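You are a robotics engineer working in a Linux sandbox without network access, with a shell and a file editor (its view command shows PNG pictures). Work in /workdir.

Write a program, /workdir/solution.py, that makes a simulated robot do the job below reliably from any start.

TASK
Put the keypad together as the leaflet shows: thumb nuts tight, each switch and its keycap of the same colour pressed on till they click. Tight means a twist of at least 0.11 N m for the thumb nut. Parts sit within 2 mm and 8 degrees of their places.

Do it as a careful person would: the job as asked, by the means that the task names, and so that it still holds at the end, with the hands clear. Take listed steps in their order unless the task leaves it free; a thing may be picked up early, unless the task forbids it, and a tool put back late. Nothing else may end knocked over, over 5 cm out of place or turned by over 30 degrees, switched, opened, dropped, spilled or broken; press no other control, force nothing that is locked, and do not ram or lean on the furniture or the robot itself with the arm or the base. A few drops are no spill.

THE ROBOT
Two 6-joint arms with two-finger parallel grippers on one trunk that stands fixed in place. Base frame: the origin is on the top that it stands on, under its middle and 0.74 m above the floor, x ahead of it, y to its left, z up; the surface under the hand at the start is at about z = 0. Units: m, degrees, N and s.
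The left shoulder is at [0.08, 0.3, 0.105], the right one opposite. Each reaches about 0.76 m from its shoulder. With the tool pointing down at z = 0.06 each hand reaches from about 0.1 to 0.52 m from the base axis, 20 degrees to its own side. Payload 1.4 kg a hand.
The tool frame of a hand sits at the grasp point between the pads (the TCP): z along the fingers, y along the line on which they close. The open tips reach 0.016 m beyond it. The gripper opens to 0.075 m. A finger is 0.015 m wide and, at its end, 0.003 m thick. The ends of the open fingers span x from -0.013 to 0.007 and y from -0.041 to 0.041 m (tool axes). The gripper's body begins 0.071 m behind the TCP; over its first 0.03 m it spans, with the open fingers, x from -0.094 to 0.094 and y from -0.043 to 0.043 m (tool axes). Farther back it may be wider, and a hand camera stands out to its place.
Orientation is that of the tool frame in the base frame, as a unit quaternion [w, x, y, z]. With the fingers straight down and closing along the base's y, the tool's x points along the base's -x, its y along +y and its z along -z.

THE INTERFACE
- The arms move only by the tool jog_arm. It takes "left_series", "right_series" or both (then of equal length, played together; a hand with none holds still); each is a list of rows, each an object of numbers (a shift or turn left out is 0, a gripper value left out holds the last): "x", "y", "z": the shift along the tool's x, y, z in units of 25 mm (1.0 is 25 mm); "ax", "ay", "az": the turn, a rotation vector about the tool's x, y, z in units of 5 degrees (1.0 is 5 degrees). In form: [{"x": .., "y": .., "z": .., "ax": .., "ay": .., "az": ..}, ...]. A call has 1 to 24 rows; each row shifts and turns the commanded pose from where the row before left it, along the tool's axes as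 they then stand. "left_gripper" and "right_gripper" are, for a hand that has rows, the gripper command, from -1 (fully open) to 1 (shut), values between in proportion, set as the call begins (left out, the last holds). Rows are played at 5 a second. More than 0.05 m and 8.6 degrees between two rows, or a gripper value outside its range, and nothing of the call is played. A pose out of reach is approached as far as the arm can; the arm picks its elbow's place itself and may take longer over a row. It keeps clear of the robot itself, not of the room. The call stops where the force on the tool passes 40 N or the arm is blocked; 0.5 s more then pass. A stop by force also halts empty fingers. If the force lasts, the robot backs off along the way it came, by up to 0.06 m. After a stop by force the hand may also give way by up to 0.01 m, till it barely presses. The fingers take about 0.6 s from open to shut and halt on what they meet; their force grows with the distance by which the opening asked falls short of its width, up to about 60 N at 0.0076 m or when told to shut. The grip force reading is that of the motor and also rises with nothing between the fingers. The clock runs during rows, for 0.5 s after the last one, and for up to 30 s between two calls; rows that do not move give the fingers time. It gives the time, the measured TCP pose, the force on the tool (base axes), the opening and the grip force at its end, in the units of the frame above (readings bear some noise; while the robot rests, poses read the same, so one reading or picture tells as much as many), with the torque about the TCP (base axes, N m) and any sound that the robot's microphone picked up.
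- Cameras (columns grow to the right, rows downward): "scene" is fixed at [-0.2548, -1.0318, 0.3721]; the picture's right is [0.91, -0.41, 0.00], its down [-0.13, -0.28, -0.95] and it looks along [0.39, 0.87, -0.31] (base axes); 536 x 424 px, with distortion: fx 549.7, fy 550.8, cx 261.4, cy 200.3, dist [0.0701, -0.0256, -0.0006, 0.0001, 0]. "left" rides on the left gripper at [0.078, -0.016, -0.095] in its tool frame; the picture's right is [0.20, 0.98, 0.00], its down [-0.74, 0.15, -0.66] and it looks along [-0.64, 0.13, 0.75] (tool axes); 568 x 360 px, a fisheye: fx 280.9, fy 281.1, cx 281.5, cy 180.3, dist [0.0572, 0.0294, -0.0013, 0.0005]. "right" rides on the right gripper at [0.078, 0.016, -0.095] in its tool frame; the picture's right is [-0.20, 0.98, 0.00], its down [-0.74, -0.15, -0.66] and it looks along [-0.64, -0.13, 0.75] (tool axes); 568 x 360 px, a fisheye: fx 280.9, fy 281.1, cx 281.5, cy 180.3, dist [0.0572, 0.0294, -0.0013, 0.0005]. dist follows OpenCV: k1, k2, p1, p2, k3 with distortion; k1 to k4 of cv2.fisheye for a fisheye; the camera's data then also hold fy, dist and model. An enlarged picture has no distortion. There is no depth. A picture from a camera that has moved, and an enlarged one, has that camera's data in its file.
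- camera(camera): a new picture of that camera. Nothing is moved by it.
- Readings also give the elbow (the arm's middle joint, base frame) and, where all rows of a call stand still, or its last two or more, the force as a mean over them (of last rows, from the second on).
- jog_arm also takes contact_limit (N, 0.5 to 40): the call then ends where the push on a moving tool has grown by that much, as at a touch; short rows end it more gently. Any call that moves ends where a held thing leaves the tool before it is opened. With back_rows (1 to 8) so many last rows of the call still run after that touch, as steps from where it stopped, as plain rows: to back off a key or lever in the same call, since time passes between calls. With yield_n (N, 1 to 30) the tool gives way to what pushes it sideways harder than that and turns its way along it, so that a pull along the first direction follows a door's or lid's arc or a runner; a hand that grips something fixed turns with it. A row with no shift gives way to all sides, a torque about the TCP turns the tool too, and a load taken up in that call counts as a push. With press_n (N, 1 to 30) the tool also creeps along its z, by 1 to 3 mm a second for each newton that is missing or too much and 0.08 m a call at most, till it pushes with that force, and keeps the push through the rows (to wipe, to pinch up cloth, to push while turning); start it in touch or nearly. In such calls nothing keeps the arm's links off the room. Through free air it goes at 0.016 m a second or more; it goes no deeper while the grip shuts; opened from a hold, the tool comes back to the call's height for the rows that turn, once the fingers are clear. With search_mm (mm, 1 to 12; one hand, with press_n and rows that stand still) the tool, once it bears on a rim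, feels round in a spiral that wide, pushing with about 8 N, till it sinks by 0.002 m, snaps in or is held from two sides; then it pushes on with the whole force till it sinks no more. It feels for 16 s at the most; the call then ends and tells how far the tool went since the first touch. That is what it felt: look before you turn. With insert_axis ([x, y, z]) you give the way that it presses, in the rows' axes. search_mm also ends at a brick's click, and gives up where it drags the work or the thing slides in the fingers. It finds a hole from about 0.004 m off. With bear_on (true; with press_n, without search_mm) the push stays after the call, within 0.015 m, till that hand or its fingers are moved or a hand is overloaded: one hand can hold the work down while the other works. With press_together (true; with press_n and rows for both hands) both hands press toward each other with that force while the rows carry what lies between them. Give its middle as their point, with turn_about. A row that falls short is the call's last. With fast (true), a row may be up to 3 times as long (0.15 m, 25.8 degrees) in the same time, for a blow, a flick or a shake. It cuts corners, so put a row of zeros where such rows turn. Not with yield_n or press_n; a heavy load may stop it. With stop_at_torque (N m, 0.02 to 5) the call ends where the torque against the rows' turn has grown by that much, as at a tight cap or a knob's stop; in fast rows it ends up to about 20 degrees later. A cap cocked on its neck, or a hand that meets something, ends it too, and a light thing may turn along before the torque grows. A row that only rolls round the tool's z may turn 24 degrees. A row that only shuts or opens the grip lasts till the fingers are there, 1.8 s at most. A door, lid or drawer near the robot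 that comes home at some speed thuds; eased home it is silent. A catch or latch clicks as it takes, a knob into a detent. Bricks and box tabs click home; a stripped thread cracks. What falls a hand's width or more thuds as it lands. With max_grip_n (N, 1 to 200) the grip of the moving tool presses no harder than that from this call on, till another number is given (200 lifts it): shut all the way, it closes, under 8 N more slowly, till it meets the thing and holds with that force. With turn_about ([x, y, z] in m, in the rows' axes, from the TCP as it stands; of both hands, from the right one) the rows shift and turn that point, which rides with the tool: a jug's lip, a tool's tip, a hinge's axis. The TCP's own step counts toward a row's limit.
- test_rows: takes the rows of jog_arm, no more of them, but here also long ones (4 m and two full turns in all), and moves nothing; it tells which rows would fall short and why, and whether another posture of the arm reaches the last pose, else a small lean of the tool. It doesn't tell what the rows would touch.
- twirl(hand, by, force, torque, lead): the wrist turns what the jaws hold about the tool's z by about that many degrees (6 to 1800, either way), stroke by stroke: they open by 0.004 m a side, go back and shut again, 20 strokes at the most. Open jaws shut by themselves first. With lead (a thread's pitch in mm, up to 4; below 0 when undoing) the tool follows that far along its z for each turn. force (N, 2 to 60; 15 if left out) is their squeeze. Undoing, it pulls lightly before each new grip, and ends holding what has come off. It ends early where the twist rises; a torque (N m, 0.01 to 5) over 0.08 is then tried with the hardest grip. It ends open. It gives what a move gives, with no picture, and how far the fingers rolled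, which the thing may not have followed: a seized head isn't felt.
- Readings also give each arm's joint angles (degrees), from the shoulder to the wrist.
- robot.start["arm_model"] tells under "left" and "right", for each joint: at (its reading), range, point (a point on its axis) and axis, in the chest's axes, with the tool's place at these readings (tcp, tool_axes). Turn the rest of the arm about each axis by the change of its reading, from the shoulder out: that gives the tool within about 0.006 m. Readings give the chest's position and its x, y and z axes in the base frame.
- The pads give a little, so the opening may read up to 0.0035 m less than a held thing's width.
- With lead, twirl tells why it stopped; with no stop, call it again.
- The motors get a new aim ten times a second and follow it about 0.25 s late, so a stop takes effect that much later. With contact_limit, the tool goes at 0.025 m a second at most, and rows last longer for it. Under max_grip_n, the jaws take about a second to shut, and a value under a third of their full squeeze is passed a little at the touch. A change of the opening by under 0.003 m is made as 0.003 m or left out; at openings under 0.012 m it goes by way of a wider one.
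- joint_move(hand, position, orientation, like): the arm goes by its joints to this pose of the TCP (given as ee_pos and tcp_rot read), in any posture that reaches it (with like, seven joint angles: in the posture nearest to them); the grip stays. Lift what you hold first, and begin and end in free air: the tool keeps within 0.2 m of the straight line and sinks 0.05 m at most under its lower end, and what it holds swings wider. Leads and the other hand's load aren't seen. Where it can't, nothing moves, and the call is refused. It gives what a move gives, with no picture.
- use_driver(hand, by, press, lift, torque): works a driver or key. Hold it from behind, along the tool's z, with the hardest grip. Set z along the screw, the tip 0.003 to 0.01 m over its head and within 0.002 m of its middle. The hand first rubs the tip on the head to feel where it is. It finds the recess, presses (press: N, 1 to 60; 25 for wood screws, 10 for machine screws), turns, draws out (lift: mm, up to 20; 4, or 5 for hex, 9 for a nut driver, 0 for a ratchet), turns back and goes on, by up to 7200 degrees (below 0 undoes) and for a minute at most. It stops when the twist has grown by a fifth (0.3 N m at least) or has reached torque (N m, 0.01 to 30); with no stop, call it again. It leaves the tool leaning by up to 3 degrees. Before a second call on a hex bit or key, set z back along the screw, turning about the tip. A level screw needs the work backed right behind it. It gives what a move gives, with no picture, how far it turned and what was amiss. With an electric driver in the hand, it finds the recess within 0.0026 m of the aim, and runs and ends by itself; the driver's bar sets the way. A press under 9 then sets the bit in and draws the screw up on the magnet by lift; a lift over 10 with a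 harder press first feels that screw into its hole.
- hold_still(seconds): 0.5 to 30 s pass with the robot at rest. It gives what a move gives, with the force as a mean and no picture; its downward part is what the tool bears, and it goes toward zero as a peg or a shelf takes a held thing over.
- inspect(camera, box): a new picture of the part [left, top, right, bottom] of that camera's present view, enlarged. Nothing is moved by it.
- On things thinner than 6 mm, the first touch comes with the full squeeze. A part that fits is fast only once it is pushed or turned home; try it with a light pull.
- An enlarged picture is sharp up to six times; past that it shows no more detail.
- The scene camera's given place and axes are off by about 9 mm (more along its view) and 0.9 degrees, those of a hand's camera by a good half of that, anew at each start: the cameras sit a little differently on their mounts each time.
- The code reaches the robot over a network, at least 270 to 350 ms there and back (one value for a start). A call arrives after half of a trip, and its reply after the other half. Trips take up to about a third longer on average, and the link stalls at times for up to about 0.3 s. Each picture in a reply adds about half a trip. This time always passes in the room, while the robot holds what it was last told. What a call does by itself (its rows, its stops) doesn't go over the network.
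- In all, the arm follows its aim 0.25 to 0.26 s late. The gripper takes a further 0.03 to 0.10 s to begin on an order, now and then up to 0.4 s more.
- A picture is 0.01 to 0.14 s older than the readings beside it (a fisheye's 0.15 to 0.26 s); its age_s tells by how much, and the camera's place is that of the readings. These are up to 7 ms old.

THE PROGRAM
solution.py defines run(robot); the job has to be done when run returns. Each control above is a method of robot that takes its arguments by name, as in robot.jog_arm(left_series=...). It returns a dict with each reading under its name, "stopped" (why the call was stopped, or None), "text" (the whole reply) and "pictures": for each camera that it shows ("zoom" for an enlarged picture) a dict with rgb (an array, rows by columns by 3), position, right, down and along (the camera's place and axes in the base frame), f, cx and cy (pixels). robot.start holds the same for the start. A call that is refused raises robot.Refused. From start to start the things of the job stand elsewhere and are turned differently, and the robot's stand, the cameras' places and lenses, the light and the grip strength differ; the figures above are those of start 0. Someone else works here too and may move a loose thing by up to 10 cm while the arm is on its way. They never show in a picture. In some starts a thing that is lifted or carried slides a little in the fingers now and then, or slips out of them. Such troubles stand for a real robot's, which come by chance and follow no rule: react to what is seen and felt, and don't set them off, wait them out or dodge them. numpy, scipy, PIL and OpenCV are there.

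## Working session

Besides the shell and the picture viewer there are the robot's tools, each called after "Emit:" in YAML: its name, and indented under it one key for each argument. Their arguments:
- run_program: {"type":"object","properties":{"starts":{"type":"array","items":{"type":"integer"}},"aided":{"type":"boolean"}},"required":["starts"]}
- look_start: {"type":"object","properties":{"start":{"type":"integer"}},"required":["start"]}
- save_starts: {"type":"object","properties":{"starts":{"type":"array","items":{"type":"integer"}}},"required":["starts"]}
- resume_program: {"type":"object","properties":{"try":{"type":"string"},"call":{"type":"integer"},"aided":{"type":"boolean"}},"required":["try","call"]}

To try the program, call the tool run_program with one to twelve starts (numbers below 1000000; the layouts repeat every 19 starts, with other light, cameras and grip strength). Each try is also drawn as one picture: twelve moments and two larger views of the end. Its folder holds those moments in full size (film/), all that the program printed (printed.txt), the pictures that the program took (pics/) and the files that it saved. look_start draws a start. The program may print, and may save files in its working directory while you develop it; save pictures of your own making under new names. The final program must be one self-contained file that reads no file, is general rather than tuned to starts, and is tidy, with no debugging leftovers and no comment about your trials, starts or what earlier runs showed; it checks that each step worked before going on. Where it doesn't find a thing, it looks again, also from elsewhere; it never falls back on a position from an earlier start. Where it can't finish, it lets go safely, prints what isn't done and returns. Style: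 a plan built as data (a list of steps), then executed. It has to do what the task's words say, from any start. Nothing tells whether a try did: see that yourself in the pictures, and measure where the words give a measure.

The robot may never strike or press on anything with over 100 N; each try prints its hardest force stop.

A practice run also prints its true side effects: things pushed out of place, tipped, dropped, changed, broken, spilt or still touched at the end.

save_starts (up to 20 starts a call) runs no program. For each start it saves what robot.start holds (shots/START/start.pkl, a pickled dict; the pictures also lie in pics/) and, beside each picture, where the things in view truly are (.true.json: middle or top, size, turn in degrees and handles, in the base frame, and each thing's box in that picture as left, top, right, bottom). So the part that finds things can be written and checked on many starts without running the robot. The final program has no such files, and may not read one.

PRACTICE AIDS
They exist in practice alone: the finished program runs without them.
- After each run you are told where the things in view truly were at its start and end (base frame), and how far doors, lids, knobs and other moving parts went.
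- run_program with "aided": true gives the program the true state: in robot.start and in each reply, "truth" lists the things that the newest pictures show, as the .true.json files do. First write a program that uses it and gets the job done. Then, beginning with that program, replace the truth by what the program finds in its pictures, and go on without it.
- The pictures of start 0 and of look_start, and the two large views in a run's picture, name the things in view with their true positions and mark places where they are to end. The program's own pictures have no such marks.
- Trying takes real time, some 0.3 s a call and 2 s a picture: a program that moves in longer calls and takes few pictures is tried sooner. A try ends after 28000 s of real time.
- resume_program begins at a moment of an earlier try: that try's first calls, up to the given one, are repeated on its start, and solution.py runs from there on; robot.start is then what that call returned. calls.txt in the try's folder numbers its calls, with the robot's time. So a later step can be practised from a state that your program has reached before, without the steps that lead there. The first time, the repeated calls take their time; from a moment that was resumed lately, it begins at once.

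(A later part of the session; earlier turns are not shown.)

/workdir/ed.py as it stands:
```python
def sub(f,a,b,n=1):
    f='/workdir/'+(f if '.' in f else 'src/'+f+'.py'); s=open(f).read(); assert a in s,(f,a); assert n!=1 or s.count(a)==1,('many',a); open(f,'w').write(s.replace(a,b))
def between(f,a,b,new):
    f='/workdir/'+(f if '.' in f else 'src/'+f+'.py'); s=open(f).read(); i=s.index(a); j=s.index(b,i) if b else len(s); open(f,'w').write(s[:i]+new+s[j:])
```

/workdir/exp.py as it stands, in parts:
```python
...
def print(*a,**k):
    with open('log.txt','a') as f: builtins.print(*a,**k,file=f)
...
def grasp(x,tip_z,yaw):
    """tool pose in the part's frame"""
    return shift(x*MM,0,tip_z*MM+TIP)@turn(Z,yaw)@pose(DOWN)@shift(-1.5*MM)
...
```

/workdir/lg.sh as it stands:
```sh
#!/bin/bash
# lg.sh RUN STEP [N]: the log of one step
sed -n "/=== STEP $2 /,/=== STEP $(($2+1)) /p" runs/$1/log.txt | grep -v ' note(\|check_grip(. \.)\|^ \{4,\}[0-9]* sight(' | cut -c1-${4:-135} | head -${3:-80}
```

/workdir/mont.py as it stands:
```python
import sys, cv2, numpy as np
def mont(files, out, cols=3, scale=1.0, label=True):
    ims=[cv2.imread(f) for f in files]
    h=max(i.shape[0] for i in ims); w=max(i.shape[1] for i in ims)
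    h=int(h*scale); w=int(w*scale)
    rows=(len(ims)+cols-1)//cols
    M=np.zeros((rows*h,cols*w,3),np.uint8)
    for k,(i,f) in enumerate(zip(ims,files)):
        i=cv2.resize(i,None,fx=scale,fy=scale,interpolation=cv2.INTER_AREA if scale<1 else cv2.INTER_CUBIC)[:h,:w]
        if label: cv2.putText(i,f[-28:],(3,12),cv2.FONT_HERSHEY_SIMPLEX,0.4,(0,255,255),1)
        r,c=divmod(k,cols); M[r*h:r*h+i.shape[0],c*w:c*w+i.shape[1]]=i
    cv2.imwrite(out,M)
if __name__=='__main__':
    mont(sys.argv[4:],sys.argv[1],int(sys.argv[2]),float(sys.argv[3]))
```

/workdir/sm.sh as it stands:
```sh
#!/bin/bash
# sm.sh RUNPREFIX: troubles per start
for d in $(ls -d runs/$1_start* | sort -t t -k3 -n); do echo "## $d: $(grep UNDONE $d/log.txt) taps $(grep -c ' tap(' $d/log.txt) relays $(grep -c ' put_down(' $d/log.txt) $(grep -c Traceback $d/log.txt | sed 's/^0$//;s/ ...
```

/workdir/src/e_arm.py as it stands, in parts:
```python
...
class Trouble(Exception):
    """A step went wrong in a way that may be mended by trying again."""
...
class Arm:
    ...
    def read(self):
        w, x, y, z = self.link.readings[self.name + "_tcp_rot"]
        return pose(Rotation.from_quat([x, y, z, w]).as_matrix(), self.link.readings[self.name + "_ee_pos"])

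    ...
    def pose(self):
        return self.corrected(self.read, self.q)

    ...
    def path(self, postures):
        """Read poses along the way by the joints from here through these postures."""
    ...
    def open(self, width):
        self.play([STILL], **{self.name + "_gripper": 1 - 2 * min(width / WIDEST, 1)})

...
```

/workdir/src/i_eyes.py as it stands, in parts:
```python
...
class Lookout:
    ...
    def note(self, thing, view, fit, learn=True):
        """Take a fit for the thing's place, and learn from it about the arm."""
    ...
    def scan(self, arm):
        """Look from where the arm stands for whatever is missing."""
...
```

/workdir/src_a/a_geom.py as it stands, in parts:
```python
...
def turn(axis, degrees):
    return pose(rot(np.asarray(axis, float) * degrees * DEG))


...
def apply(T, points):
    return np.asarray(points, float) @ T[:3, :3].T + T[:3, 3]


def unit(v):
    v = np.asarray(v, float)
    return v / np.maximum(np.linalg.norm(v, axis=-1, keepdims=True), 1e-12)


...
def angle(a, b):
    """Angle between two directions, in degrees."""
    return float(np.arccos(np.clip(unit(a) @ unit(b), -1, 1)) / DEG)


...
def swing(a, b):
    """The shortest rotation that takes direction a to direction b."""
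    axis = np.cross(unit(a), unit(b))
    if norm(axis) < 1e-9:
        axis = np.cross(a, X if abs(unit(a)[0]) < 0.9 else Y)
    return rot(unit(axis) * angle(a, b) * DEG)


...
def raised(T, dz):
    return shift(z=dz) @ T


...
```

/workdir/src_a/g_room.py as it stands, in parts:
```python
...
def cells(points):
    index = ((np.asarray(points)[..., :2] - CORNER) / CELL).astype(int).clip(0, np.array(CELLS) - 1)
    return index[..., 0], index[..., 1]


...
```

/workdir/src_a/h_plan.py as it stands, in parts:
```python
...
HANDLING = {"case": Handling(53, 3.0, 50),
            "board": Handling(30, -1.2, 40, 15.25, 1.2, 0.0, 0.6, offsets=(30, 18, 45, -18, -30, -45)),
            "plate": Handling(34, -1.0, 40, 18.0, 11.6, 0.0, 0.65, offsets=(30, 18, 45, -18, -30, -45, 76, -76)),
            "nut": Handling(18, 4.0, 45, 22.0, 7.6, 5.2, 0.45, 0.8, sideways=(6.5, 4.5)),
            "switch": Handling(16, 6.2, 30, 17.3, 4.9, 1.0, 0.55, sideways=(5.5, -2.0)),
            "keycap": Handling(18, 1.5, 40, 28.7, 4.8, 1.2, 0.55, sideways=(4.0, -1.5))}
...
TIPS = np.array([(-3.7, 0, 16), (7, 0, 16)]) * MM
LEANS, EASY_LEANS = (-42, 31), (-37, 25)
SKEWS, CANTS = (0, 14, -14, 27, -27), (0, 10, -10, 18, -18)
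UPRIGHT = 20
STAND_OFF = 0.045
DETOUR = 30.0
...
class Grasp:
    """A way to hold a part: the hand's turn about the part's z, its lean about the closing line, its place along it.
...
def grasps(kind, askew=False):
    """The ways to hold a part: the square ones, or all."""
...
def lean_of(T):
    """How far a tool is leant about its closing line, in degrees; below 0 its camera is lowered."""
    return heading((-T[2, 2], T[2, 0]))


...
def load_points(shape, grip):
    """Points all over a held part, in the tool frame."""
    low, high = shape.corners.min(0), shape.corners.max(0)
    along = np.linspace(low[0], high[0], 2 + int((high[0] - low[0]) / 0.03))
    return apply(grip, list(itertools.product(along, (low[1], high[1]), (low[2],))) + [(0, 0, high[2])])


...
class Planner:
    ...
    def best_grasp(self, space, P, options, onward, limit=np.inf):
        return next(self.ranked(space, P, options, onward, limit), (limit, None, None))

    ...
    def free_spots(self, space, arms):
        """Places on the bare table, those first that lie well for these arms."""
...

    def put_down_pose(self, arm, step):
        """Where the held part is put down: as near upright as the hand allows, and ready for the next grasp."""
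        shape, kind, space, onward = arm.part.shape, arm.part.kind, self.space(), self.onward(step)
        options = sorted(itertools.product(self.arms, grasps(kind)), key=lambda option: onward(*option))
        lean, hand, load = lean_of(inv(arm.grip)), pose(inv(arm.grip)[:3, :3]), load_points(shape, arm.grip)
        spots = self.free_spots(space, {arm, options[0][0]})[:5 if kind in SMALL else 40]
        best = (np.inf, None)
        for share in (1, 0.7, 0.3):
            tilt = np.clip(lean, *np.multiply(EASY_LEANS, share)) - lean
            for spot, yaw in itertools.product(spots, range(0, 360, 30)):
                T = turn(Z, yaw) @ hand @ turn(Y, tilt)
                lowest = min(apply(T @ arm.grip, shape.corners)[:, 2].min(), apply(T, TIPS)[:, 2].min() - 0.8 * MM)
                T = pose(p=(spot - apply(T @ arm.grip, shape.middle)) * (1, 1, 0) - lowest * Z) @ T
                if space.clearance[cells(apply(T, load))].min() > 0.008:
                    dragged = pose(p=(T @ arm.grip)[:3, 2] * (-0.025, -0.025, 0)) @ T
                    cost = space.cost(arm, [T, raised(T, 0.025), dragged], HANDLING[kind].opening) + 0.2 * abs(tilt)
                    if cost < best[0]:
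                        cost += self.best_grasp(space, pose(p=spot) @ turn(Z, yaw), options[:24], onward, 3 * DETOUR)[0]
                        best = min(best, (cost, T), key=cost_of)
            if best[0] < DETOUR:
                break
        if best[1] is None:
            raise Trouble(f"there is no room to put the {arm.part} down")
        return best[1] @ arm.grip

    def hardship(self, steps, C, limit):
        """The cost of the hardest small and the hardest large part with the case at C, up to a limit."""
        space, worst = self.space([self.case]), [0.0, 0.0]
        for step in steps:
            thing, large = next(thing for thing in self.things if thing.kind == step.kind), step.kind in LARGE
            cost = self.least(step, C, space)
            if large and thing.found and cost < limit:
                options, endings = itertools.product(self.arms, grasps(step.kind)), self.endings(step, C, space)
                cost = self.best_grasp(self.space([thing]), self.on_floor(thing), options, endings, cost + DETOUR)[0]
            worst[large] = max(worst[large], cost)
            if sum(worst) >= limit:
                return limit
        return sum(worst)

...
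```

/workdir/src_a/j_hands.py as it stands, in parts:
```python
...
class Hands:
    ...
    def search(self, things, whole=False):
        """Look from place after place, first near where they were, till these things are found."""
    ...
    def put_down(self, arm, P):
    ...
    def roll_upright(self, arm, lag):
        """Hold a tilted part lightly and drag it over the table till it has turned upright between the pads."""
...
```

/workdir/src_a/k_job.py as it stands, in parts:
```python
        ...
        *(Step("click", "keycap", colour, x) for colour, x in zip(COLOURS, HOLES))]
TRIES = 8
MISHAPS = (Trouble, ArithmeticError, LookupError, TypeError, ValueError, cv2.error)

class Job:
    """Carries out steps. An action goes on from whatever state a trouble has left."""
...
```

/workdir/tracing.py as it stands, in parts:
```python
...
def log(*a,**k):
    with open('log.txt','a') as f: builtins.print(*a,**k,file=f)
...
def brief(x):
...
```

```bash
cd /workdir && D=runs/054_start23/dbg; python mont.py v/a.png 3 0.8 $D/0832_purple_switch.jpg $D/0836_purple_switch.jpg $D/0850_purple_switch.jpg $D/0889_purple_switch.jpg $D/0893_purple_switch.jpg $D/0895_purple_switch.jpg; grep -A3 'roll_upright(' runs/054_start*/log.txt | grep -c roll_up; for f in runs/054_start*/log.txt; do python - $f <<'P'
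import sys,re
L=open(sys.argv[1]).read().split('\n')
for i,l in enumerate(L):
    if 'roll_upright(' in l and 'start23' not in sys.argv[1]:
        j=i+1; out=[]
        pd=[x for x in L[max(0,i-12):i] if 'put_down(' in x]
        while j<len(L) and L[j].startswith('    '):
            m=re.search(r'check_grip.*array\(\[(.*)\]\), np.float64\((.*)\)\)',L[j])
            if m: out.append('%s/%s'%(m.group(1).split(',')[4].strip(),m.group(2)))
            if '!!' in L[j]: out.append('!!')
            j+=1
        st=[x for x in L[:i] if x.startswith('=== STEP')][-1].split()[3:7]
        print(sys.argv[1][5:17],' '.join(st[2:]),pd[-1].strip()[-28:] if pd else '',out)
P
done
```

```text
27
054_start21/ yellow switch own(L <248 514 10 h-30 t61>) ['0./0.55', '0./0.53', '0./0.48', '0./0.51', '0./0.55', '0./0.55', '0./0.52', '0./0.5']
054_start21/ yellow switch down(L <247 514 5 h150 t53>) ['-0./0.61', '0./0.6', '0./0.6', '0./0.61', '0./0.6', '-0./0.59', '0./0.6', '0./0.57']
054_start24/ brass nut down(R <136 -41 3 h180 t29>) ['-0.4/0.71', '-0.4/0.7', '-0.4/0.71', '-0.4/0.7']
054_start27/ brass nut _down(L <133 -2 3 h-90 t29>) ['113.8/0.54', '113.7/0.55', '113.7/0.53', '113.8/0.54']
054_start29/ red switch _down(L <256 494 5 h60 t52>) ['85.7/0.42', '87.1/0.63', '90.7/0.6', '93.9/0.59', '97.4/0.57', '103.3/0.55', '109.6/0.57', '113.7/0.58']
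054_start34/ red switch own(L <255 106 4 h-122 t40>) ['77.8/0.59', '78./0.61', '78.9/0.49', '81.6/0.52', '83./0.55', '82.8/0.54', '82.4/0.54']
054_start34/ blue switch _down(L <289 442 6 h30 t65>) ['75.5/0.43', '77.1/0.43', '77.7/0.42', '78.5/0.43']
054_start34/ blue switch _down(L <289 442 6 h30 t71>) ['60.4/0.48', '54./0.55', '57.4/0.5', '59.2/0.44']
054_start34/ blue switch _down(L <289 442 7 h17 t70>) ['70.6/0.49', '73.6/0.63', '73.4/0.59', '76.8/0.53', '76.2/0.46']
054_start34/ blue switch _down(L <293 444 2 h30 t21>) ['122.2/0.5']
054_start37/ blue switch own(R <222 -541 3 h-60 t29>) ['113.1/0.59', '121.2/0.67']
```

View /workdir/v/a.png

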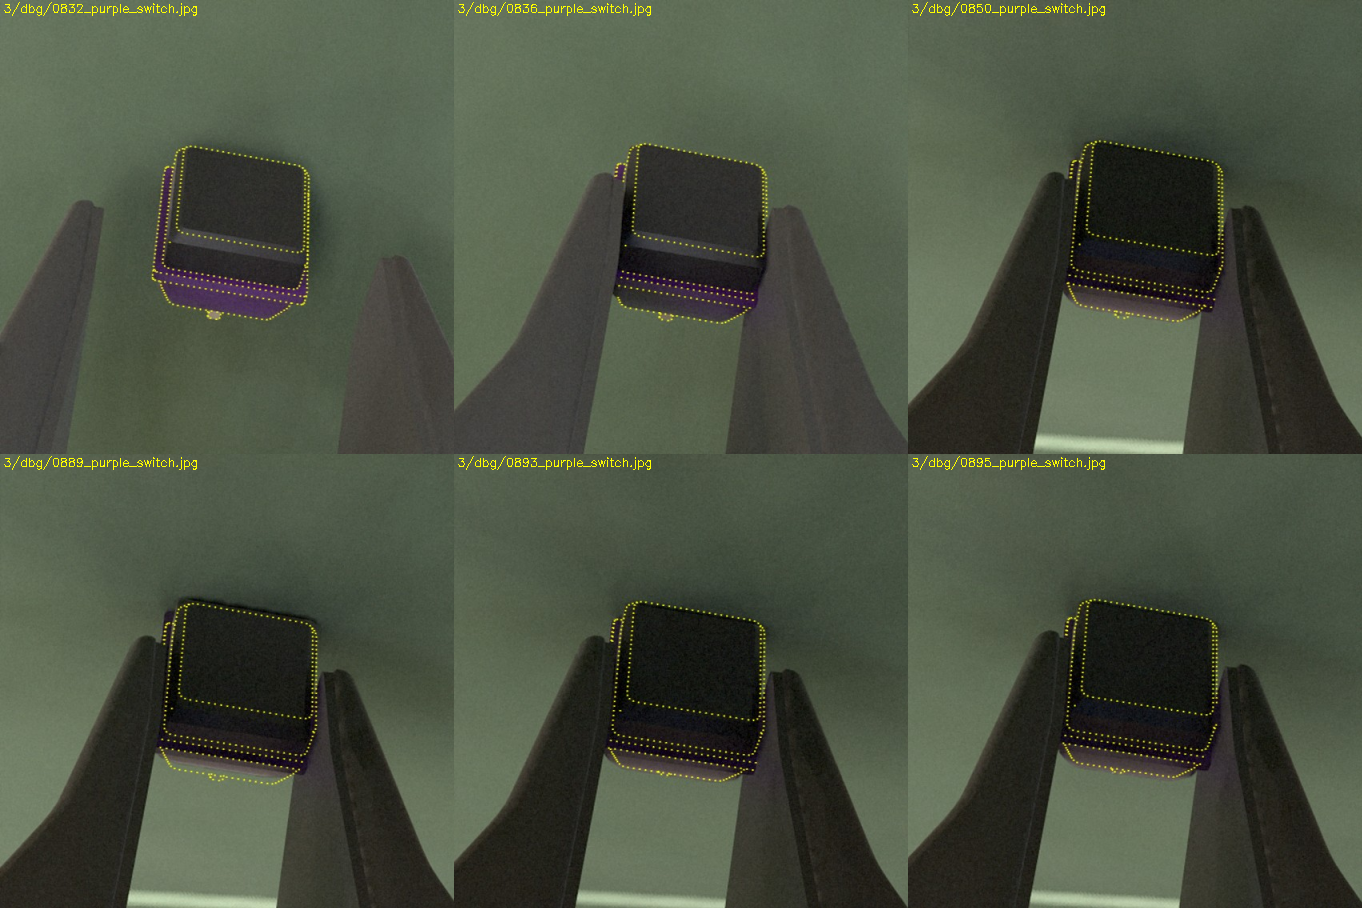

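```bash
cd /workdir && cat ed.py lib.py | head -60; python - <<'P'
from ed import *
between('src/h_plan.py','    def put_down_pose(self, arm, step):','    def hardship(','''    def put_down_pose(self, arm, step):
        """Where the held part is put down: as near upright as the hand allows, and ready for the next grasp."""
        shape, kind, space, onward = arm.part.shape, arm.part.kind, self.space(), self.onward(step)
        options = sorted(itertools.product(self.arms, grasps(kind)), key=lambda option: onward(*option))
        lean, hand, load = lean_of(inv(arm.grip)), pose(inv(arm.grip)[:3, :3]), load_points(shape, arm.grip)
        spots = self.free_spots(space, {arm, options[0][0]})[:5 if kind in SMALL else 40]

        def over(spot, T):
            lowest = min(apply(T @ arm.grip, shape.corners)[:, 2].min(), apply(T, TIPS)[:, 2].min() - 0.8 * MM)
            return pose(p=(spot - apply(T @ arm.grip, shape.middle)) * (1, 1, 0) - lowest * Z) @ T

        def next_grasp(spot, yaw, tilt):
            P, ways = turn(Z, yaw), options[:24]
            if abs(tilt) > TOPPLES:
                P, ways = pose((P @ hand @ turn(Y, 90 * np.sign(tilt)) @ arm.grip)[:3, :3]), options
                P = pose(p=-apply(P, shape.middle) * (1, 1, 0) - apply(P, shape.corners)[:, 2].min() * Z) @ P
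            return self.best_grasp(space, pose(p=spot) @ P, ways, onward, 3 * DETOUR)[0]

        best = (np.inf, None)
        for share in (1, 0.7, 0.3):
            tilt = np.clip(lean, *np.multiply(EASY_LEANS, share)) - lean
            for spot, yaw in itertools.product(spots, range(0, 360, 30)):
                T = over(spot, turn(Z, yaw) @ hand @ turn(Y, tilt))
                if space.clearance[cells(apply(T, load))].min() > 0.008:
                    dragged = pose(p=(T @ arm.grip)[:3, 2] * (-0.025, -0.025, 0)) @ T
                    cost = space.cost(arm, [T, raised(T, 0.025), dragged], HANDLING[kind].opening) + 0.2 * abs(tilt)
                    if cost < best[0]:
                        best = min(best, (cost + next_grasp(spot, yaw, tilt), T), key=cost_of)
            if best[0] < DETOUR:
                break
        if best[1] is None:
            raise Trouble(f"there is no room to put the {arm.part} down")
        return best[1] @ arm.grip

''')
sub('src/h_plan.py','UPRIGHT = 20\n','UPRIGHT, TOPPLES = 20, 42\n')
P
sed -n '/def put_down_pose/,/def hardship/p' src/h_plan.py | tail -8
```

```text
def sub(f,a,b,n=1):
    f='/workdir/'+(f if '.' in f else 'src/'+f+'.py'); s=open(f).read(); assert a in s,(f,a); assert n!=1 or s.count(a)==1,('many',a); open(f,'w').write(s.replace(a,b))
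def between(f,a,b,new):
    f='/workdir/'+(f if '.' in f else 'src/'+f+'.py'); s=open(f).read(); i=s.index(a); j=s.index(b,i) if b else len(s); open(f,'w').write(s[:i]+new+s[j:])
"""dev: all of src + debugging helpers"""
import pickle,glob,os,sys,time
for _f in sorted(glob.glob('/workdir/src/*.py')): exec(compile(open(_f).read(),_f,'exec'))
np.set_printoptions(precision=2,suppress=True,linewidth=200)
def draw(view,shape,T,hiders=(),im=None,col=(0,255,255),s=1):
    if im is None:
        im=view.rgb[:,:,::-1].copy(); im=cv2.resize(np.uint8(255*(im/255.)**0.7),None,fx=s,fy=s,interpolation=cv2.INTER_CUBIC)
    i,o=visible_edges(view,shape,T,hiders)
    for u in view.project(apply(T,shape.points[i])):
        u=(u+0.5)*s-0.5; cv2.circle(im,(int(round(u[0]*16)),int(round(u[1]*16))),8,col,-1,cv2.LINE_AA,4)
    return im
def grid(ims,cols,out,scale=1):
    h=max(i.shape[0] for i in ims); w=max(i.shape[1] for i in ims); rows=(len(ims)+cols-1)//cols
    M=np.zeros((rows*h,cols*w,3),np.uint8)
    for k,i in enumerate(ims):
        r,c=divmod(k,cols); M[r*h:r*h+i.shape[0],c*w:c*w+i.shape[1]]=i
    if scale!=1: M=cv2.resize(M,None,fx=scale,fy=scale,interpolation=cv2.INTER_AREA)
    cv2.imwrite(out,M)
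def crop(im,u,half,s=1):
    u=np.int32(np.array(u)*s); h=int(half*s); p=cv2.copyMakeBorder(im,h,h,h,h,cv2.BORDER_CONSTANT)
    u=np.clip(u,0,np.array(im.shape[1::-1])); return p[u[1]:u[1]+2*h,u[0]:u[0]+2*h]
def load(run):
    L=pickle.load(open(run+'/log.pkl','rb'))
    for p in L[1]: p['rgb']=cv2.imdecode(p['rgb'],1)
    return L
def tpose(t): return pose(rot(Z*t['yaw']*DEG),[*t['centre'][:2],t['foot_top_z'][0]])
def six(T): return np.r_[T[:3,3]*1e3,rotvec(T[:3,:3])/DEG].round(2)
                        best = min(best, (cost + next_grasp(spot, yaw, tilt), T), key=cost_of)
            if best[0] < DETOUR:
                break
        if best[1] is None:
            raise Trouble(f"there is no room to put the {arm.part} down")
        return best[1] @ arm.grip

    def hardship(self, steps, C, limit):
```

```bash
cd /workdir && cat > u1.py <<'P'
from tracing import *
import tracing
tracing.log=lambda *a,**k:None
for run in sys.argv[1:]:
    job,n=pickle.load(open(f'runs/{run}/step8.pkl','rb'))
    pl=job.planner; step=PLAN[10]; part=job.things[10]
    for arm in job.hands.arms:
      for lean in (-102,-114,-90,90,114,150,180):
        out=[]; l=lean
        for k in range(4):
            arm.part=part; arm.grip=inv(Grasp('switch',0,l).T); t=time.process_time()
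            P=pl.put_down_pose(arm,step); arm.part=None; t=time.process_time()-t
            tilt=angle(P[:3,2],Z); out.append('(%.0f %.0f) t%.0f %.0fs'%(*(P[:2,3]*1e3),tilt,t))
            if tilt<42: break
            if tilt>135: R=swing(P[:3,2],-Z)@P[:3,:3]
            else: R=swing(P[:3,2],unit(P[:3,2]*(1,1,0)))@P[:3,:3]
            Q=pose(R,P[:3,3]); Q=raised(Q,-apply(Q,part.shape.corners)[:,2].min())
            c,a2,g=pl.best_grasp(pl.space([part]),Q,itertools.product(pl.arms,grasps('switch',True)),pl.onward(step))
            out.append('%s %s %.0f'%(a2.name[0],brief(g),c)); l=g.lean
        print(run[-2:],arm.name[0],lean,' | '.join(out),flush=True)
P
timeout 550 python u1.py 054_start23 054_start34
```

```text
23 l -102 (134 39) t65 1s | r g(180,54,0) 39 | (209 534) t29 0s
23 l -114 (134 39) t77 1s | r g(180,54,0) 39 | (209 534) t29 0s
23 l -90 (134 38) t53 1s | r g(180,54,0) 39 | (209 534) t29 0s
23 l 90 (212 532) t65 1s | l g(180,-66,0) 39 | (204 532) t29 0s
23 l 114 (212 531) t89 1s | l g(180,-66,0) 39 | (204 532) t29 0s
23 l 150 (211 532) t125 1s | l g(180,-66,0) 39 | (204 532) t29 0s
23 l 180 (208 534) t155 1s | l g(0,-156,0) 62 | (134 39) t119 1s | r g(180,54,0) 39 | (209 534) t29 0s
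23 r -102 (134 -12) t65 1s | l g(180,54,0) 40 | (137 -40) t29 0s
23 r -114 (134 -12) t77 2s | l g(180,54,0) 40 | (137 -40) t29 0s
23 r -90 (134 -11) t53 1s | l g(180,54,0) 40 | (137 -40) t29 0s
23 r 90 (137 -34) t72 2s | r g(0,54,0) 40 | (137 -40) t29 0s
23 r 114 (138 -34) t96 2s | r g(0,54,0) 40 | (137 -40) t29 0s
23 r 150 (136 -35) t132 2s | r g(0,54,0) 40 | (137 -40) t29 0s
23 r 180 (135 -38) t162 2s | r g(90,-156,0) 62 | (134 -12) t119 2s | l g(180,54,0) 40 | (137 -40) t29 0s
34 l -102 (256 110) t65 1s | r g(180,54,0) 40 | (263 105) t29 0s
34 l -114 (256 110) t77 1s | r g(180,54,0) 40 | (263 105) t29 0s
34 l -90 (256 109) t53 1s | r g(180,54,0) 40 | (263 105) t29 0s
34 l 90 (256 97) t65 1s | l g(180,-66,0) 39 | (204 532) t29 0s
34 l 114 (255 97) t89 1s | l g(180,-66,0) 39 | (204 532) t29 0s
34 l 150 (256 98) t125 1s | l g(180,-66,0) 39 | (204 532) t29 0s
34 l 180 (258 101) t155 1s | l g(180,-156,0) 62 | (256 110) t119 1s | r g(180,54,0) 40 | (263 105) t29 0s
34 r -102 (238 25) t65 1s | l g(0,-66,0) 39 | (204 46) t29 0s
34 r -114 (238 25) t77 1s | l g(0,-66,0) 39 | (204 46) t29 0s
34 r -90 (238 26) t53 1s | l g(0,-66,0) 39 | (204 46) t29 0s
34 r 90 (212 10) t65 1s | r g(180,-66,0) 40 | (204 46) t29 0s
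34 r 114 (212 9) t89 1s | r g(180,-66,0) 40 | (204 46) t29 0s
34 r 150 (211 10) t125 1s | r g(180,-66,0) 40 | (204 46) t29 0s
34 r 180 (208 12) t155 1s | r g(0,-156,0) 62 | (238 25) t119 1s | l g(0,-66,0) 39 | (204 46) t29 0s
```

```bash
cd /workdir && python - <<'P'
from ed import *
sub('src/k_job.py','TRIES = 8\n','TRIES = 12\n')
P
cat > solution.py <<'F'
import sys; sys.path.insert(0,'/workdir')
from tracing import *
import tracing
_d=Job.do
def do(s,step):
    if s.plan.index(step) in (2,4,8,14): s.case.found=False; log('FORCED LOSS',brief(s.case.T))
    return _d(s,step)
Job.do=do
def run(robot): tracing.run(robot,17,None)
F
```

```text
(no output)
```

Emit:
run_program:
  starts: [33,23,32,34,21,31]

```text
start 33: the program ran to its end; ended at 2024 s after 1435 calls; force stops 0; side effects: none; picture: runs/060_start33/film.png
truly, at the start (base frame, m): keypad case middle [0.232, -0.227, 0.015], turned -10.0 degrees; circuit board middle [0.465, 0.052, 0.013], turned -92.0 degrees; switch plate middle [0.459, -0.435, 0.016], turned -93.0 degrees; thumb nut middle [0.117, 0.015, 0.006], turned -175.0 degrees; thumb nut middle [0.128, -0.386, 0.006], turned -77.0 degrees; red switch middle [0.436, -0.122, 0.008], turned -138.0 degrees; orange switch middle [0.382, 0.145, 0.014], turned -19.0 degrees; yellow switch middle [0.329, 0.153, 0.014], turned 132.0 degrees; green switch middle [0.302, -0.089, 0.008], turned 13.0 degrees; blue switch middle [0.261, -0.144, 0.008], turned -22.0 degrees; purple switch middle [0.49, -0.214, 0.008], turned -176.0 degrees; red keycap middle [0.406, -0.266, 0.006], turned -21.0 degrees; orange keycap middle [0.196, -0.555, 0.006], turned 45.0 degrees; yellow keycap middle [0.174, -0.299, 0.006], turned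 -146.0 degrees; green keycap middle [0.449, -0.179, 0.006], turned -7.0 degrees; blue keycap middle [0.506, -0.408, 0.01], turned -11.0 degrees
truly, at the end (base frame, m): keypad case middle [0.235, -0.201, 0.015], turned -34.0 degrees; circuit board middle [0.236, -0.2, 0.014], turned -34.0 degrees; switch plate middle [0.235, -0.201, 0.02], turned -34.0 degrees; thumb nut middle [0.164, -0.153, 0.028], turned 134.0 degrees; thumb nut middle [0.306, -0.25, 0.028], turned 29.0 degrees; red switch middle [0.196, -0.174, 0.025], turned -124.0 degrees; orange switch middle [0.212, -0.185, 0.025], turned -123.0 degrees; yellow switch middle [0.227, -0.196, 0.025], turned 56.0 degrees; green switch middle [0.243, -0.207, 0.025], turned -34.0 degrees; blue switch middle [0.259, -0.217, 0.025], turned -125.0 degrees; purple switch middle [0.275, -0.228, 0.025], turned -124.0 degrees; red keycap middle [0.196, -0.174, 0.035], turned 146.0 degrees; orange keycap middle [0.212, -0.185, 0.035], turned -125.0 degrees; yellow keycap middle [0.227, -0.196, 0.035], turned -125.0 degrees; green keycap middle [0.243, -0.207, 0.035], turned -124.0 degrees; blue keycap middle [0.259, -0.217, 0.035], turned -35.0 degrees
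click the blue keycap: the fingers don't get to the blue keycap
click the blue keycap: the blue keycap isn't where it was
undone 0

start 23: the program ran to its end; ended at 2271 s after 1704 calls; force stops 0; side effects: none; picture: runs/060_start23/film.png
truly, at the start (base frame, m): keypad case middle [0.426, 0.211, 0.015], turned 78.0 degrees; circuit board middle [0.472, 0.452, 0.013], turned -87.0 degrees; switch plate middle [0.443, -0.019, 0.016], turned -92.0 degrees; thumb nut middle [0.181, 0.2, 0.006], turned -67.0 degrees; thumb nut middle [0.146, 0.146, 0.006], turned 122.0 degrees; red switch middle [0.393, 0.494, 0.014], turned 145.0 degrees; orange switch middle [0.181, 0.537, 0.008], turned 125.0 degrees; yellow switch middle [0.41, 0.539, 0.014], turned -4.0 degrees; green switch middle [0.119, 0.467, 0.008], turned -103.0 degrees; blue switch middle [0.306, 0.593, 0.008], turned -9.0 degrees; purple switch middle [0.406, 0.331, 0.006], turned -78.0 degrees; red keycap middle [0.059, 0.059, 0.006], turned 50.0 degrees; orange keycap middle [0.259, 0.154, 0.006], turned 146.0 degrees; yellow keycap middle [0.57, -0.033, 0.006], turned 125.0 degrees; green keycap middle [0.353, 0.071, 0.012], turned 49.0 degrees; blue keycap middle [0.519, -0.099, 0.006], turned 164.0 degrees
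truly, at the end (base frame, m): keypad case middle [0.431, 0.218, 0.015], turned 77.0 degrees; circuit board middle [0.429, 0.218, 0.014], turned 77.0 degrees; switch plate middle [0.431, 0.217, 0.02], turned -103.0 degrees; thumb nut middle [0.451, 0.301, 0.028], turned 89.0 degrees; thumb nut middle [0.412, 0.134, 0.028], turned -158.0 degrees; red switch middle [0.42, 0.171, 0.025], turned -14.0 degrees; orange switch middle [0.425, 0.19, 0.025], turned -14.0 degrees; yellow switch middle [0.429, 0.208, 0.025], turned 167.0 degrees; green switch middle [0.433, 0.227, 0.025], turned -13.0 degrees; blue switch middle [0.438, 0.246, 0.025], turned -14.0 degrees; purple switch middle [0.442, 0.264, 0.025], turned 167.0 degrees; red keycap middle [0.42, 0.171, 0.035], turned 77.0 degrees; orange keycap middle [0.425, 0.19, 0.035], turned 77.0 degrees; yellow keycap middle [0.429, 0.208, 0.035], turned 77.0 degrees; green keycap middle [0.433, 0.227, 0.035], turned 167.0 degrees; blue keycap middle [0.438, 0.246, 0.035], turned -103.0 degrees
lay the plate: the left arm was stopped in row 1 (left hand): the held thing left the tool; the commanded pose
tighten the brass nut: the brass nut doesn't go onto its seat
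click the orange switch: the orange switch can't be made out in the fingers
undone 0

start 32: the program ran to its end; ended at 1864 s after 1266 calls; force stops 0; side effects: none; picture: runs/060_start32/film.png
truly, at the start (base frame, m): keypad case middle [0.347, 0.037, 0.015], turned -89.0 degrees; circuit board middle [0.444, 0.273, 0.013], turned -95.0 degrees; switch plate middle [0.45, -0.22, 0.016], turned -90.0 degrees; thumb nut middle [0.418, 0.372, 0.012], turned 93.0 degrees; thumb nut middle [0.202, -0.237, 0.006], turned 29.0 degrees; red switch middle [0.244, -0.011, 0.008], turned -43.0 degrees; orange switch middle [0.408, 0.024, 0.008], turned -18.0 degrees; yellow switch middle [0.476, -0.028, 0.008], turned 92.0 degrees; green switch middle [0.489, 0.201, 0.008], turned 20.0 degrees; blue switch middle [0.404, 0.145, 0.008], turned -105.0 degrees; purple switch middle [0.339, 0.262, 0.014], turned -147.0 degrees; red keycap middle [0.542, -0.232, 0.006], turned -55.0 degrees; orange keycap middle [0.405, -0.229, 0.012], turned 142.0 degrees; yellow keycap middle [0.223, -0.077, 0.006], turned 167.0 degrees; green keycap middle [0.454, -0.361, 0.006], turned -50.0 degrees; blue keycap middle [0.271, -0.158, 0.012], turned 162.0 degrees
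truly, at the end (base frame, m): keypad case middle [0.348, 0.038, 0.015], turned -91.0 degrees; switch plate middle [0.348, 0.038, 0.02], turned -91.0 degrees; thumb nut middle [0.35, 0.124, 0.028], turned -176.0 degrees; thumb nut middle [0.346, -0.048, 0.028], turned -177.0 degrees; red switch middle [0.349, 0.086, 0.025], turned -91.0 degrees; orange switch middle [0.349, 0.067, 0.025], turned -91.0 degrees; yellow switch middle [0.348, 0.048, 0.025], turned -1.0 degrees; green switch middle [0.348, 0.028, 0.025], turned -1.0 degrees; blue switch middle [0.348, 0.009, 0.025], turned -91.0 degrees; purple switch middle [0.347, -0.01, 0.025], turned 89.0 degrees; red keycap middle [0.349, 0.086, 0.035], turned -1.0 degrees; orange keycap middle [0.349, 0.067, 0.035], turned 179.0 degrees; yellow keycap middle [0.348, 0.048, 0.035], turned 89.0 degrees; green keycap middle [0.348, 0.028, 0.035], turned -1.0 degrees; blue keycap middle [0.348, 0.009, 0.035], turned 179.0 degrees; purple keycap middle [0.347, -0.01, 0.035], turned -91.0 degrees
click the green switch: the left arm was stopped in row 6 (left hand): the held thing left the tool; the comma
undone 0

start 34: the program ran to its end; ended at 2203 s after 1492 calls; force stops 0; side effects: none; picture: runs/060_start34/film.png
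truly, at the start (base frame, m): keypad case middle [0.108, 0.077, 0.015], turned 100.0 degrees; circuit board middle [0.402, 0.26, 0.013], turned -90.0 degrees; switch plate middle [0.395, -0.203, 0.016], turned -89.0 degrees; thumb nut middle [0.225, 0.176, 0.012], turned 99.0 degrees; thumb nut middle [0.363, 0.08, 0.006], turned 120.0 degrees; red switch middle [0.453, 0.334, 0.008], turned -114.0 degrees; orange switch middle [0.272, 0.279, 0.014], turned 51.0 degrees; yellow switch middle [0.503, 0.289, 0.008], turned -48.0 degrees; green switch middle [0.26, 0.359, 0.014], turned -144.0 degrees; blue switch middle [0.372, 0.379, 0.007], turned 67.0 degrees; purple switch middle [0.136, 0.23, 0.008], turned 53.0 degrees; red keycap middle [0.434, -0.25, 0.012], turned 9.0 degrees; orange keycap middle [0.338, 0.025, 0.006], turned 83.0 degrees; yellow keycap middle [0.307, -0.39, 0.006], turned 64.0 degrees; green keycap middle [0.218, -0.063, 0.006], turned 163.0 degrees; blue keycap middle [0.113, -0.12, 0.006], turned 92.0 degrees
truly, at the end (base frame, m): keypad case middle [0.111, 0.078, 0.015], turned 102.0 degrees; circuit board middle [0.11, 0.077, 0.014], turned 102.0 degrees; switch plate middle [0.111, 0.077, 0.02], turned -78.0 degrees; thumb nut middle [0.129, -0.007, 0.028], turned 38.0 degrees; thumb nut middle [0.093, 0.162, 0.028], turned 85.0 degrees; red switch middle [0.121, 0.031, 0.025], turned 102.0 degrees; orange switch middle [0.117, 0.05, 0.025], turned -78.0 degrees; yellow switch middle [0.113, 0.068, 0.025], turned -168.0 degrees; purple switch middle [0.101, 0.124, 0.025], turned 102.0 degrees; red keycap middle [0.121, 0.031, 0.035], turned -168.0 degrees; orange keycap middle [0.117, 0.05, 0.035], turned 102.0 degrees;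 yellow keycap middle [0.113, 0.068, 0.035], turned -168.0 degrees; green keycap middle [0.109, 0.087, 0.035], turned 102.0 degrees; blue keycap middle [0.105, 0.105, 0.035], turned 12.0 degrees; purple keycap middle [0.101, 0.124, 0.035], turned -78.0 degrees; cell middle [0.32, -0.54, 0.015], turned -90.0 degrees
undone 0

start 21: the program ran to its end; ended at 1783 s after 1326 calls; force stops 0; side effects: none; picture: runs/060_start21/film.png
truly, at the start (base frame, m): keypad case middle [0.3, 0.07, 0.015], turned -90.0 degrees; circuit board middle [0.397, 0.344, 0.013], turned -95.0 degrees; switch plate middle [0.347, -0.177, 0.016], turned -92.0 degrees; thumb nut middle [0.249, 0.201, 0.006], turned -30.0 degrees; thumb nut middle [0.364, -0.013, 0.006], turned -152.0 degrees; orange switch middle [0.449, 0.172, 0.008], turned -173.0 degrees; yellow switch middle [0.159, 0.279, 0.006], turned -13.0 degrees; green switch middle [0.39, 0.436, 0.014], turned -4.0 degrees; blue switch middle [0.29, 0.214, 0.008], turned -134.0 degrees; purple switch middle [0.107, 0.112, 0.008], turned -5.0 degrees; red keycap middle [0.432, -0.024, 0.006], turned 157.0 degrees; orange keycap middle [0.338, -0.312, 0.006], turned 57.0 degrees; yellow keycap middle [0.244, 0.037, 0.006], turned -173.0 degrees; green keycap middle [0.202, -0.254, 0.012], turned -58.0 degrees; blue keycap middle [0.132, -0.122, 0.01], turned 120.0 degrees; purple keycap middle [0.166, -0.017, 0.006], turned 84.0 degrees
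truly, at the end (base frame, m): keypad case middle [0.3, 0.07, 0.015], turned -91.0 degrees; circuit board middle [0.302, 0.07, 0.014], turned -91.0 degrees; switch plate middle [0.3, 0.07, 0.02], turned -91.0 degrees; thumb nut middle [0.301, 0.156, 0.028], turned 18.0 degrees; thumb nut middle [0.298, -0.016, 0.028], turned -119.0 degrees; green switch middle [0.3, 0.06, 0.025], turned -91.0 degrees; blue switch middle [0.299, 0.041, 0.025], turned 179.0 degrees; purple switch middle [0.299, 0.022, 0.025], turned -91.0 degrees; red keycap middle [0.301, 0.118, 0.035], turned 90.0 degrees; orange keycap middle [0.3, 0.099, 0.035], turned 179.0 degrees; yellow keycap middle [0.3, 0.079, 0.035], turned 179.0 degrees; green keycap middle [0.3, 0.06, 0.035], turned -91.0 degrees; blue keycap middle [0.299, 0.041, 0.035], turned 180.0 degrees; purple keycap middle [0.299, 0.022, 0.035], turned 89.0 degrees; switch board middle [0.31, 0.351, 0.007], turned -95.0 degrees; cell middle [0.32, -0.49, 0.015], turned -90.0 degrees
undone 0

start 31: the program ran to its end; ended at 1587 s after 1101 calls; force stops 0; side effects: none; picture: runs/060_start31/film.png
truly, at the start (base frame, m): keypad case middle [0.322, 0.235, 0.015], turned 178.0 degrees; circuit board middle [0.425, 0.607, 0.013], turned -82.0 degrees; switch plate middle [0.45, 0.08, 0.016], turned -90.0 degrees; thumb nut middle [0.425, 0.31, 0.006], turned -26.0 degrees; thumb nut middle [0.392, 0.412, 0.006], turned 137.0 degrees; red switch middle [0.218, 0.475, 0.008], turned 113.0 degrees; orange switch middle [0.273, 0.36, 0.008], turned 126.0 degrees; yellow switch middle [0.331, 0.561, 0.014], turned -171.0 degrees; green switch middle [0.37, 0.37, 0.008], turned 171.0 degrees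; blue switch middle [0.608, 0.559, 0.008], turned -131.0 degrees; purple switch middle [0.364, 0.622, 0.014], turned 77.0 degrees; red keycap middle [0.172, 0.081, 0.006], turned -47.0 degrees; orange keycap middle [0.284, 0.118, 0.012], turned -88.0 degrees; yellow keycap middle [0.162, 0.222, 0.006], turned -38.0 degrees; green keycap middle [0.254, 0.304, 0.006], turned 106.0 degrees; blue keycap middle [0.165, 0.409, 0.006], turned -118.0 degrees
truly, at the end (base frame, m): keypad case middle [0.322, 0.238, 0.015], turned 177.0 degrees; circuit board middle [0.322, 0.236, 0.014], turned 177.0 degrees; switch plate middle [0.322, 0.238, 0.02], turned -2.0 degrees; thumb nut middle [0.236, 0.242, 0.028], turned 0.0 degrees; thumb nut middle [0.407, 0.234, 0.028], turned -176.0 degrees; red switch middle [0.369, 0.236, 0.025], turned 87.0 degrees; orange switch middle [0.35, 0.237, 0.025], turned 87.0 degrees; yellow switch middle [0.331, 0.237, 0.025], turned 88.0 degrees; green switch middle [0.312, 0.238, 0.025], turned 178.0 degrees; blue switch middle [0.293, 0.239, 0.025], turned 178.0 degrees; purple switch middle [0.274, 0.24, 0.025], turned -2.0 degrees; red keycap middle [0.369, 0.236, 0.035], turned 88.0 degrees; orange keycap middle [0.35, 0.237, 0.035], turned -93.0 degrees; yellow keycap middle [0.331, 0.237, 0.035], turned -93.0 degrees; green keycap middle [0.312, 0.238, 0.035], turned -3.0 degrees; blue keycap middle [0.293, 0.239, 0.035], turned -93.0 degrees
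undone 0
```

```bash
cd /workdir && ./sm.sh 060; for s in 33 23 32 34 21 31; do echo "# $s"; python - runs/060_start$s/log.txt <<'P'
import sys,re
L=open(sys.argv[1]).read().split('\n')
for i,l in enumerate(L):
    if l.startswith('FORCED LOSS'):
        j=i+1; n=0; note=None
        while j<len(L):
            if ' scan(' in L[j]: n+=1
            if 'note(case' in L[j]: note=L[j].strip()[-32:]; break
            j+=1
        print(l[12:],n,note)
P
done; grep -h 'blocked\|force' runs/060_start*/log.txt | grep -v 'stop_at' | cut -c1-160 | head
```

```text
## runs/060_start21: UNDONE 0 call 1326 real 1707 taps 2 relays 3 
## runs/060_start23: UNDONE 0 call 1704 real 2261 taps 0 relays 6 
      1 lay the plate: the left arm was stopped in row 1 (left hand): the held thing left the tool; the commanded pose is now the measured one
      1 tighten the brass nut: the brass nut doesn't go onto its seat
      1 click the orange switch: the orange switch can't be made out in the fingers
## runs/060_start31: UNDONE 0 call 1101 real 1464 taps 0 relays 1 
## runs/060_start32: UNDONE 0 call 1266 real 1782 taps 3 relays 3 
      1 click the green switch: the left arm was stopped in row 6 (left hand): the held thing left the tool; the commanded pose is now the measured one
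## runs/060_start33: UNDONE 0 call 1435 real 1842 taps 1 relays 4 
      1 click the blue keycap: the fingers don't get to the blue keycap
      1 click the blue keycap: the blue keycap isn't where it was
## runs/060_start34: UNDONE 0 call 1492 real 1982 taps 2 relays 4 
# 33
<233 -203 -0 h-32 t0> 4 9) -> None <232 -202 -0 h-32 t1>
<236 -201 0 h-33 t1> 1 4) -> None <237 -203 -0 h-33 t0>
<236 -203 -0 h-34 t0> 2 0) -> None <235 -203 -1 h-34 t0>
<235 -203 0 h-34 t0> 30 82) -> None <236 -203 1 h-34 t0>
# 23
<426 212 -0 h77 t0> 1 0.82) -> None <427 210 1 h77 t0>
<427 209 -0 h78 t0> 1 .81) -> None <427 210 -0 h78 t0>
<432 216 -1 h76 t0> 1 .81) -> None <431 217 -0 h76 t0>
<430 219 -0 h77 t0> 1 0.81) -> None <430 217 1 h76 t0>
# 32
<349 38 -1 h-89 t0> 1 .84) -> None <348 37 -1 h-89 t0>
<347 35 0 h-90 t0> 1 .77) -> None <347 37 -0 h-90 t0>
<348 37 -1 h-91 t0> 1 .77) -> None <348 38 -1 h-91 t0>
<349 37 -1 h-90 t0> 1 0.77) -> None <349 38 0 h-90 t0>
# 34
<109 79 -2 h99 t0> 1 0.82) -> None <109 80 -0 h99 t0>
<111 79 -2 h102 t1> 1 .85) -> None <112 78 -1 h102 t1>
<112 78 -1 h102 t0> 1 .81) -> None <112 78 -1 h102 t0>
<110 79 -2 h102 t0> 1 .82) -> None <111 77 -0 h102 t0>
# 21
<300 69 -0 h-90 t0> 1 .83) -> None <301 70 -0 h-90 t0>
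<301 69 -1 h-90 t1> 1 .75) -> None <302 70 -1 h-90 t1>
<300 68 -1 h-91 t0> 1 .75) -> None <301 69 -0 h-91 t1>
<300 69 -1 h-91 t0> 1 .75) -> None <301 70 -0 h-91 t0>
# 31
<330 225 0 h178 t0> 1 .85) -> None <330 224 1 h178 t1>
<331 226 -1 h179 t0> 1 83) -> None <331 226 -2 h179 t1>
<331 228 -1 h177 t1> 1 81) -> None <331 229 -2 h177 t1>
<331 228 0 h177 t0> 1 .83) -> None <331 229 0 h178 t0>
```

```bash
cd /workdir && ./lg.sh 060_start33 15 70 150
```

```text
=== STEP 15 click the blue keycap call 1290 t 1852 real 1673
1290 choose(click the blue keycap) -> [blue keycap R g(90,-42,0)]  
1290 approach(R blue keycap g(90,-42,0))
  1293 travel(R <493 -402 71 h172 t15>) -> None  
  1294 open(R 0.03) -> None F[-0.6, 0.8, -0.9] w29.1 tw -0.03 
  1295 refit blue keycap 0.92 n247 d [-0.1  3.4 -1.6 -0.  -0.6 -0.3]
1295 pick(R blue keycap g(90,-42,0))
  1297 settle(R <501 -405 44 h172 t16> 0.0015 2) -> None [-0.4 -0.   0.9 -0.   0.4 -0.1] 
  1298 refit blue keycap 0.84 n223 d [ 0.2  0.2  0.2  0.   0.  -0.4]
  1299 settle(R <505 -406 31 h172 t16> 0.0015 2) -> None [ 0.8  0.2 -0.1 -0.3 -0.2  0. ] 
  1300 refit blue keycap 0.96 n96 d [  1.8  -0.8  -1.8 -10.   -1.6 -10.9]
  1302 settle(R <509 -407 23 h164 t12>) -> None [ -2.5  -2.8 -17.   -0.3  -1.1  -0.1] 
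  !! pick the fingers don't get to the blue keycap
PRINT click the blue keycap: the fingers don't get to the blue keycap
1305 open(R 0.0408) -> None F[-7.6, 1.1, 9.5] w40.6 tw 0.23 
1307 settle(R <509 -408 69 h164 t13> 0.006 3) -> None [-2.3  2.1 14.2  0.5  0.3  0.1] 
1308 choose(click the blue keycap) -> [blue keycap R g(90,-66,0)]  
1308 approach(R blue keycap g(90,-66,0))
  1311 travel(R <481 -391 60 h169 t32>) -> None  
  1312 open(R 0.03) -> None F[1.2, 0.3, 0.3] w29.8 tw 0.00 
  1313 refit blue keycap 0.78 n95 d [-0.6  1.2  0.9  1.8  1.6 -0.4]
1313 pick(R blue keycap g(90,-66,0))
  1315 settle(R <492 -398 39 h167 t33> 0.0015 2) -> None [-0.   0.4  0.4  0.1 -0.1  0. ] 
  1316 refit blue keycap 0.92 n139 d [ 0.2 -0.9  0.5  7.5  0.7 13.2]
  !! pick the blue keycap isn't where it was
PRINT click the blue keycap: the blue keycap isn't where it was
1319 open(R 0.0418) -> None F[-0.3, 0.1, -1.0] w41.8 tw 0.01 
1321 settle(R <492 -398 68 h167 t34> 0.006 3) -> None [ 0.7  0.  -0.2 -0.1  0.1  0. ] 
1321 choose(click the blue keycap) -> [blue keycap R g(90,-66,0)]  
1321 approach(R blue keycap g(90,-66,0))
  1324 travel(R <470 -402 58 h174 t39>) -> None  
  1325 open(R 0.03) -> None F[3.2, -0.3, -0.8] w29.8 tw -0.01 
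  1326 refit blue keycap 1.04 n95 d [-0.3  3.3  0.9  3.5 -0.3 -0.3]
1326 pick(R blue keycap g(90,-66,0))
  1328 settle(R <487 -405 36 h175 t42> 0.0015 2) -> None [-0.4 -0.5 -0.6 -0.  -0.4  0. ] 
  1329 refit blue keycap 0.96 n95 d [-0.6  3.6  1.4  8.  -0.2  1.5]
  1331 settle(R <498 -407 26 h176 t42> 0.0015 2) -> None [ 0.1 -0.2  1.2  0.2  0.4  0.1] 
  1332 refit blue keycap 0.95 n120 d [ 1.6  5.   1.2  2.5 -0.1  4.2]
  1334 settle(R <507 -411 21 h179 t42>) -> None [ 0.4 -0.   0.3 -0.1 -0.2  0.2] 
  1335 shut(R 40) -> None F[0.4, -0.8, 0.6] w16.6 
  1336 settle(R <507 -411 49 h180 t42> 0.0056 3) -> None [ 1.7 -0.9  2.3  0.   0.4 -0. ] 
    1337 refit blue keycap 1.04 n64 d [2.6 6.6 1.5 8.8 1.8 4.6]
  1337 check_grip(R) -> None (array([ -3.8, -17.6,  14.8, -95.1,  99.3,  41.4]), np.float64(0.92)) 
1337 put_down_pose(R click the blue keycap) -> <294 -149 2 h-60 t12>  
1337 put_down(R <294 -149 2 h-60 t12>)
  1340 travel(R <280 -153 40 h-152 t37>) -> None  
  1341 settle(R <280 -153 26 h-152 t37> 0.002 2) -> None [ 0.2  0.8 -1.1 -0.1 -0.3 -0.2] 
  1346 lower(R <294 -149 2 h-60 t12>) -> 4.2 F[-3.0, -0.9, 5.0] w16.8 
  1348 open(R 0.0288) -> None F[0.5, -0.4, 1.3] w28.8 tw -0.03 
  1349 settle(R <280 -152 51 h-152 t37> 0.006 3) -> None [ 2.6 -0.4  1.8  0.1  0.5 -0.2] 
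1349 choose(click the blue keycap) -> [blue keycap R g(90,-12,0)]  
1349 approach(R blue keycap g(90,-12,0))
  1352 travel(R <296 -148 67 h-151 t1>) -> None  
  1353 open(R 0.03) -> None F[-1.5, -0.9, -0.7] w28.8 tw 0.01 
  1354 refit blue keycap 0.98 n262 d [ -4.2 -17.7  -7.1  11.2  -0.3  -3.4]
1354 choose(click the blue keycap) -> [blue keycap R g(90,0,0)]  
1354 approach(R blue keycap g(90,0,0))
  1357 travel(R <277 -154 62 h-154 t0>) -> None  
  1358 open(R 0.03) -> None F[-0.7, 0.0, -0.2] w28.8 tw -0.01 
  1359 refit blue keycap 1.01 n273 d [-0.6  0.3  0.2  0.3  0.5  0.3]
1359 pick(R blue keycap g(90,0,0))
  1361 settle(R <277 -153 38 h-154 t0> 0.0015 2) -> None [ 0.5  0.1  0.6  0.  -0.1 -0.1] 
  1362 refit blue keycap 0.96 n273 d [ 1.  -0.1  0.4 -0.  -0.4 -0.2]
  1363 settle(R <278 -154 25 h-154 t0> 0.0015 2) -> None [-0.2  0.3  0.3  0.2  0.1  0.2] 
  1364 refit blue keycap 0.98 n254 d [ 0.   0.3 -0.9 -0.2  0.4  0.4]
  1365 settle(R <278 -154 17 h-154 t0>) -> None [ 0.3  0.2 -0.6 -0.2  0.2  0.1] 
  1366 shut(R 40) -> None F[2.0, 1.7, 0.5] w16.9 
  1367 settle(R <278 -154 45 h-153 t0> 0.0056 3) -> None [ 1.1  0.   3.6 -0.1  0.4  0. ] 
    1368 refit blue keycap 0.93 n189 d [ 0.2  0.1  0.5 -1.  -0.2 -0.1]
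  1368 check_grip(R) -> None (array([  -0.1,    0.7,   17.4, -126.9,  126.9,    0.8]), np.float64(0.83)) 
```

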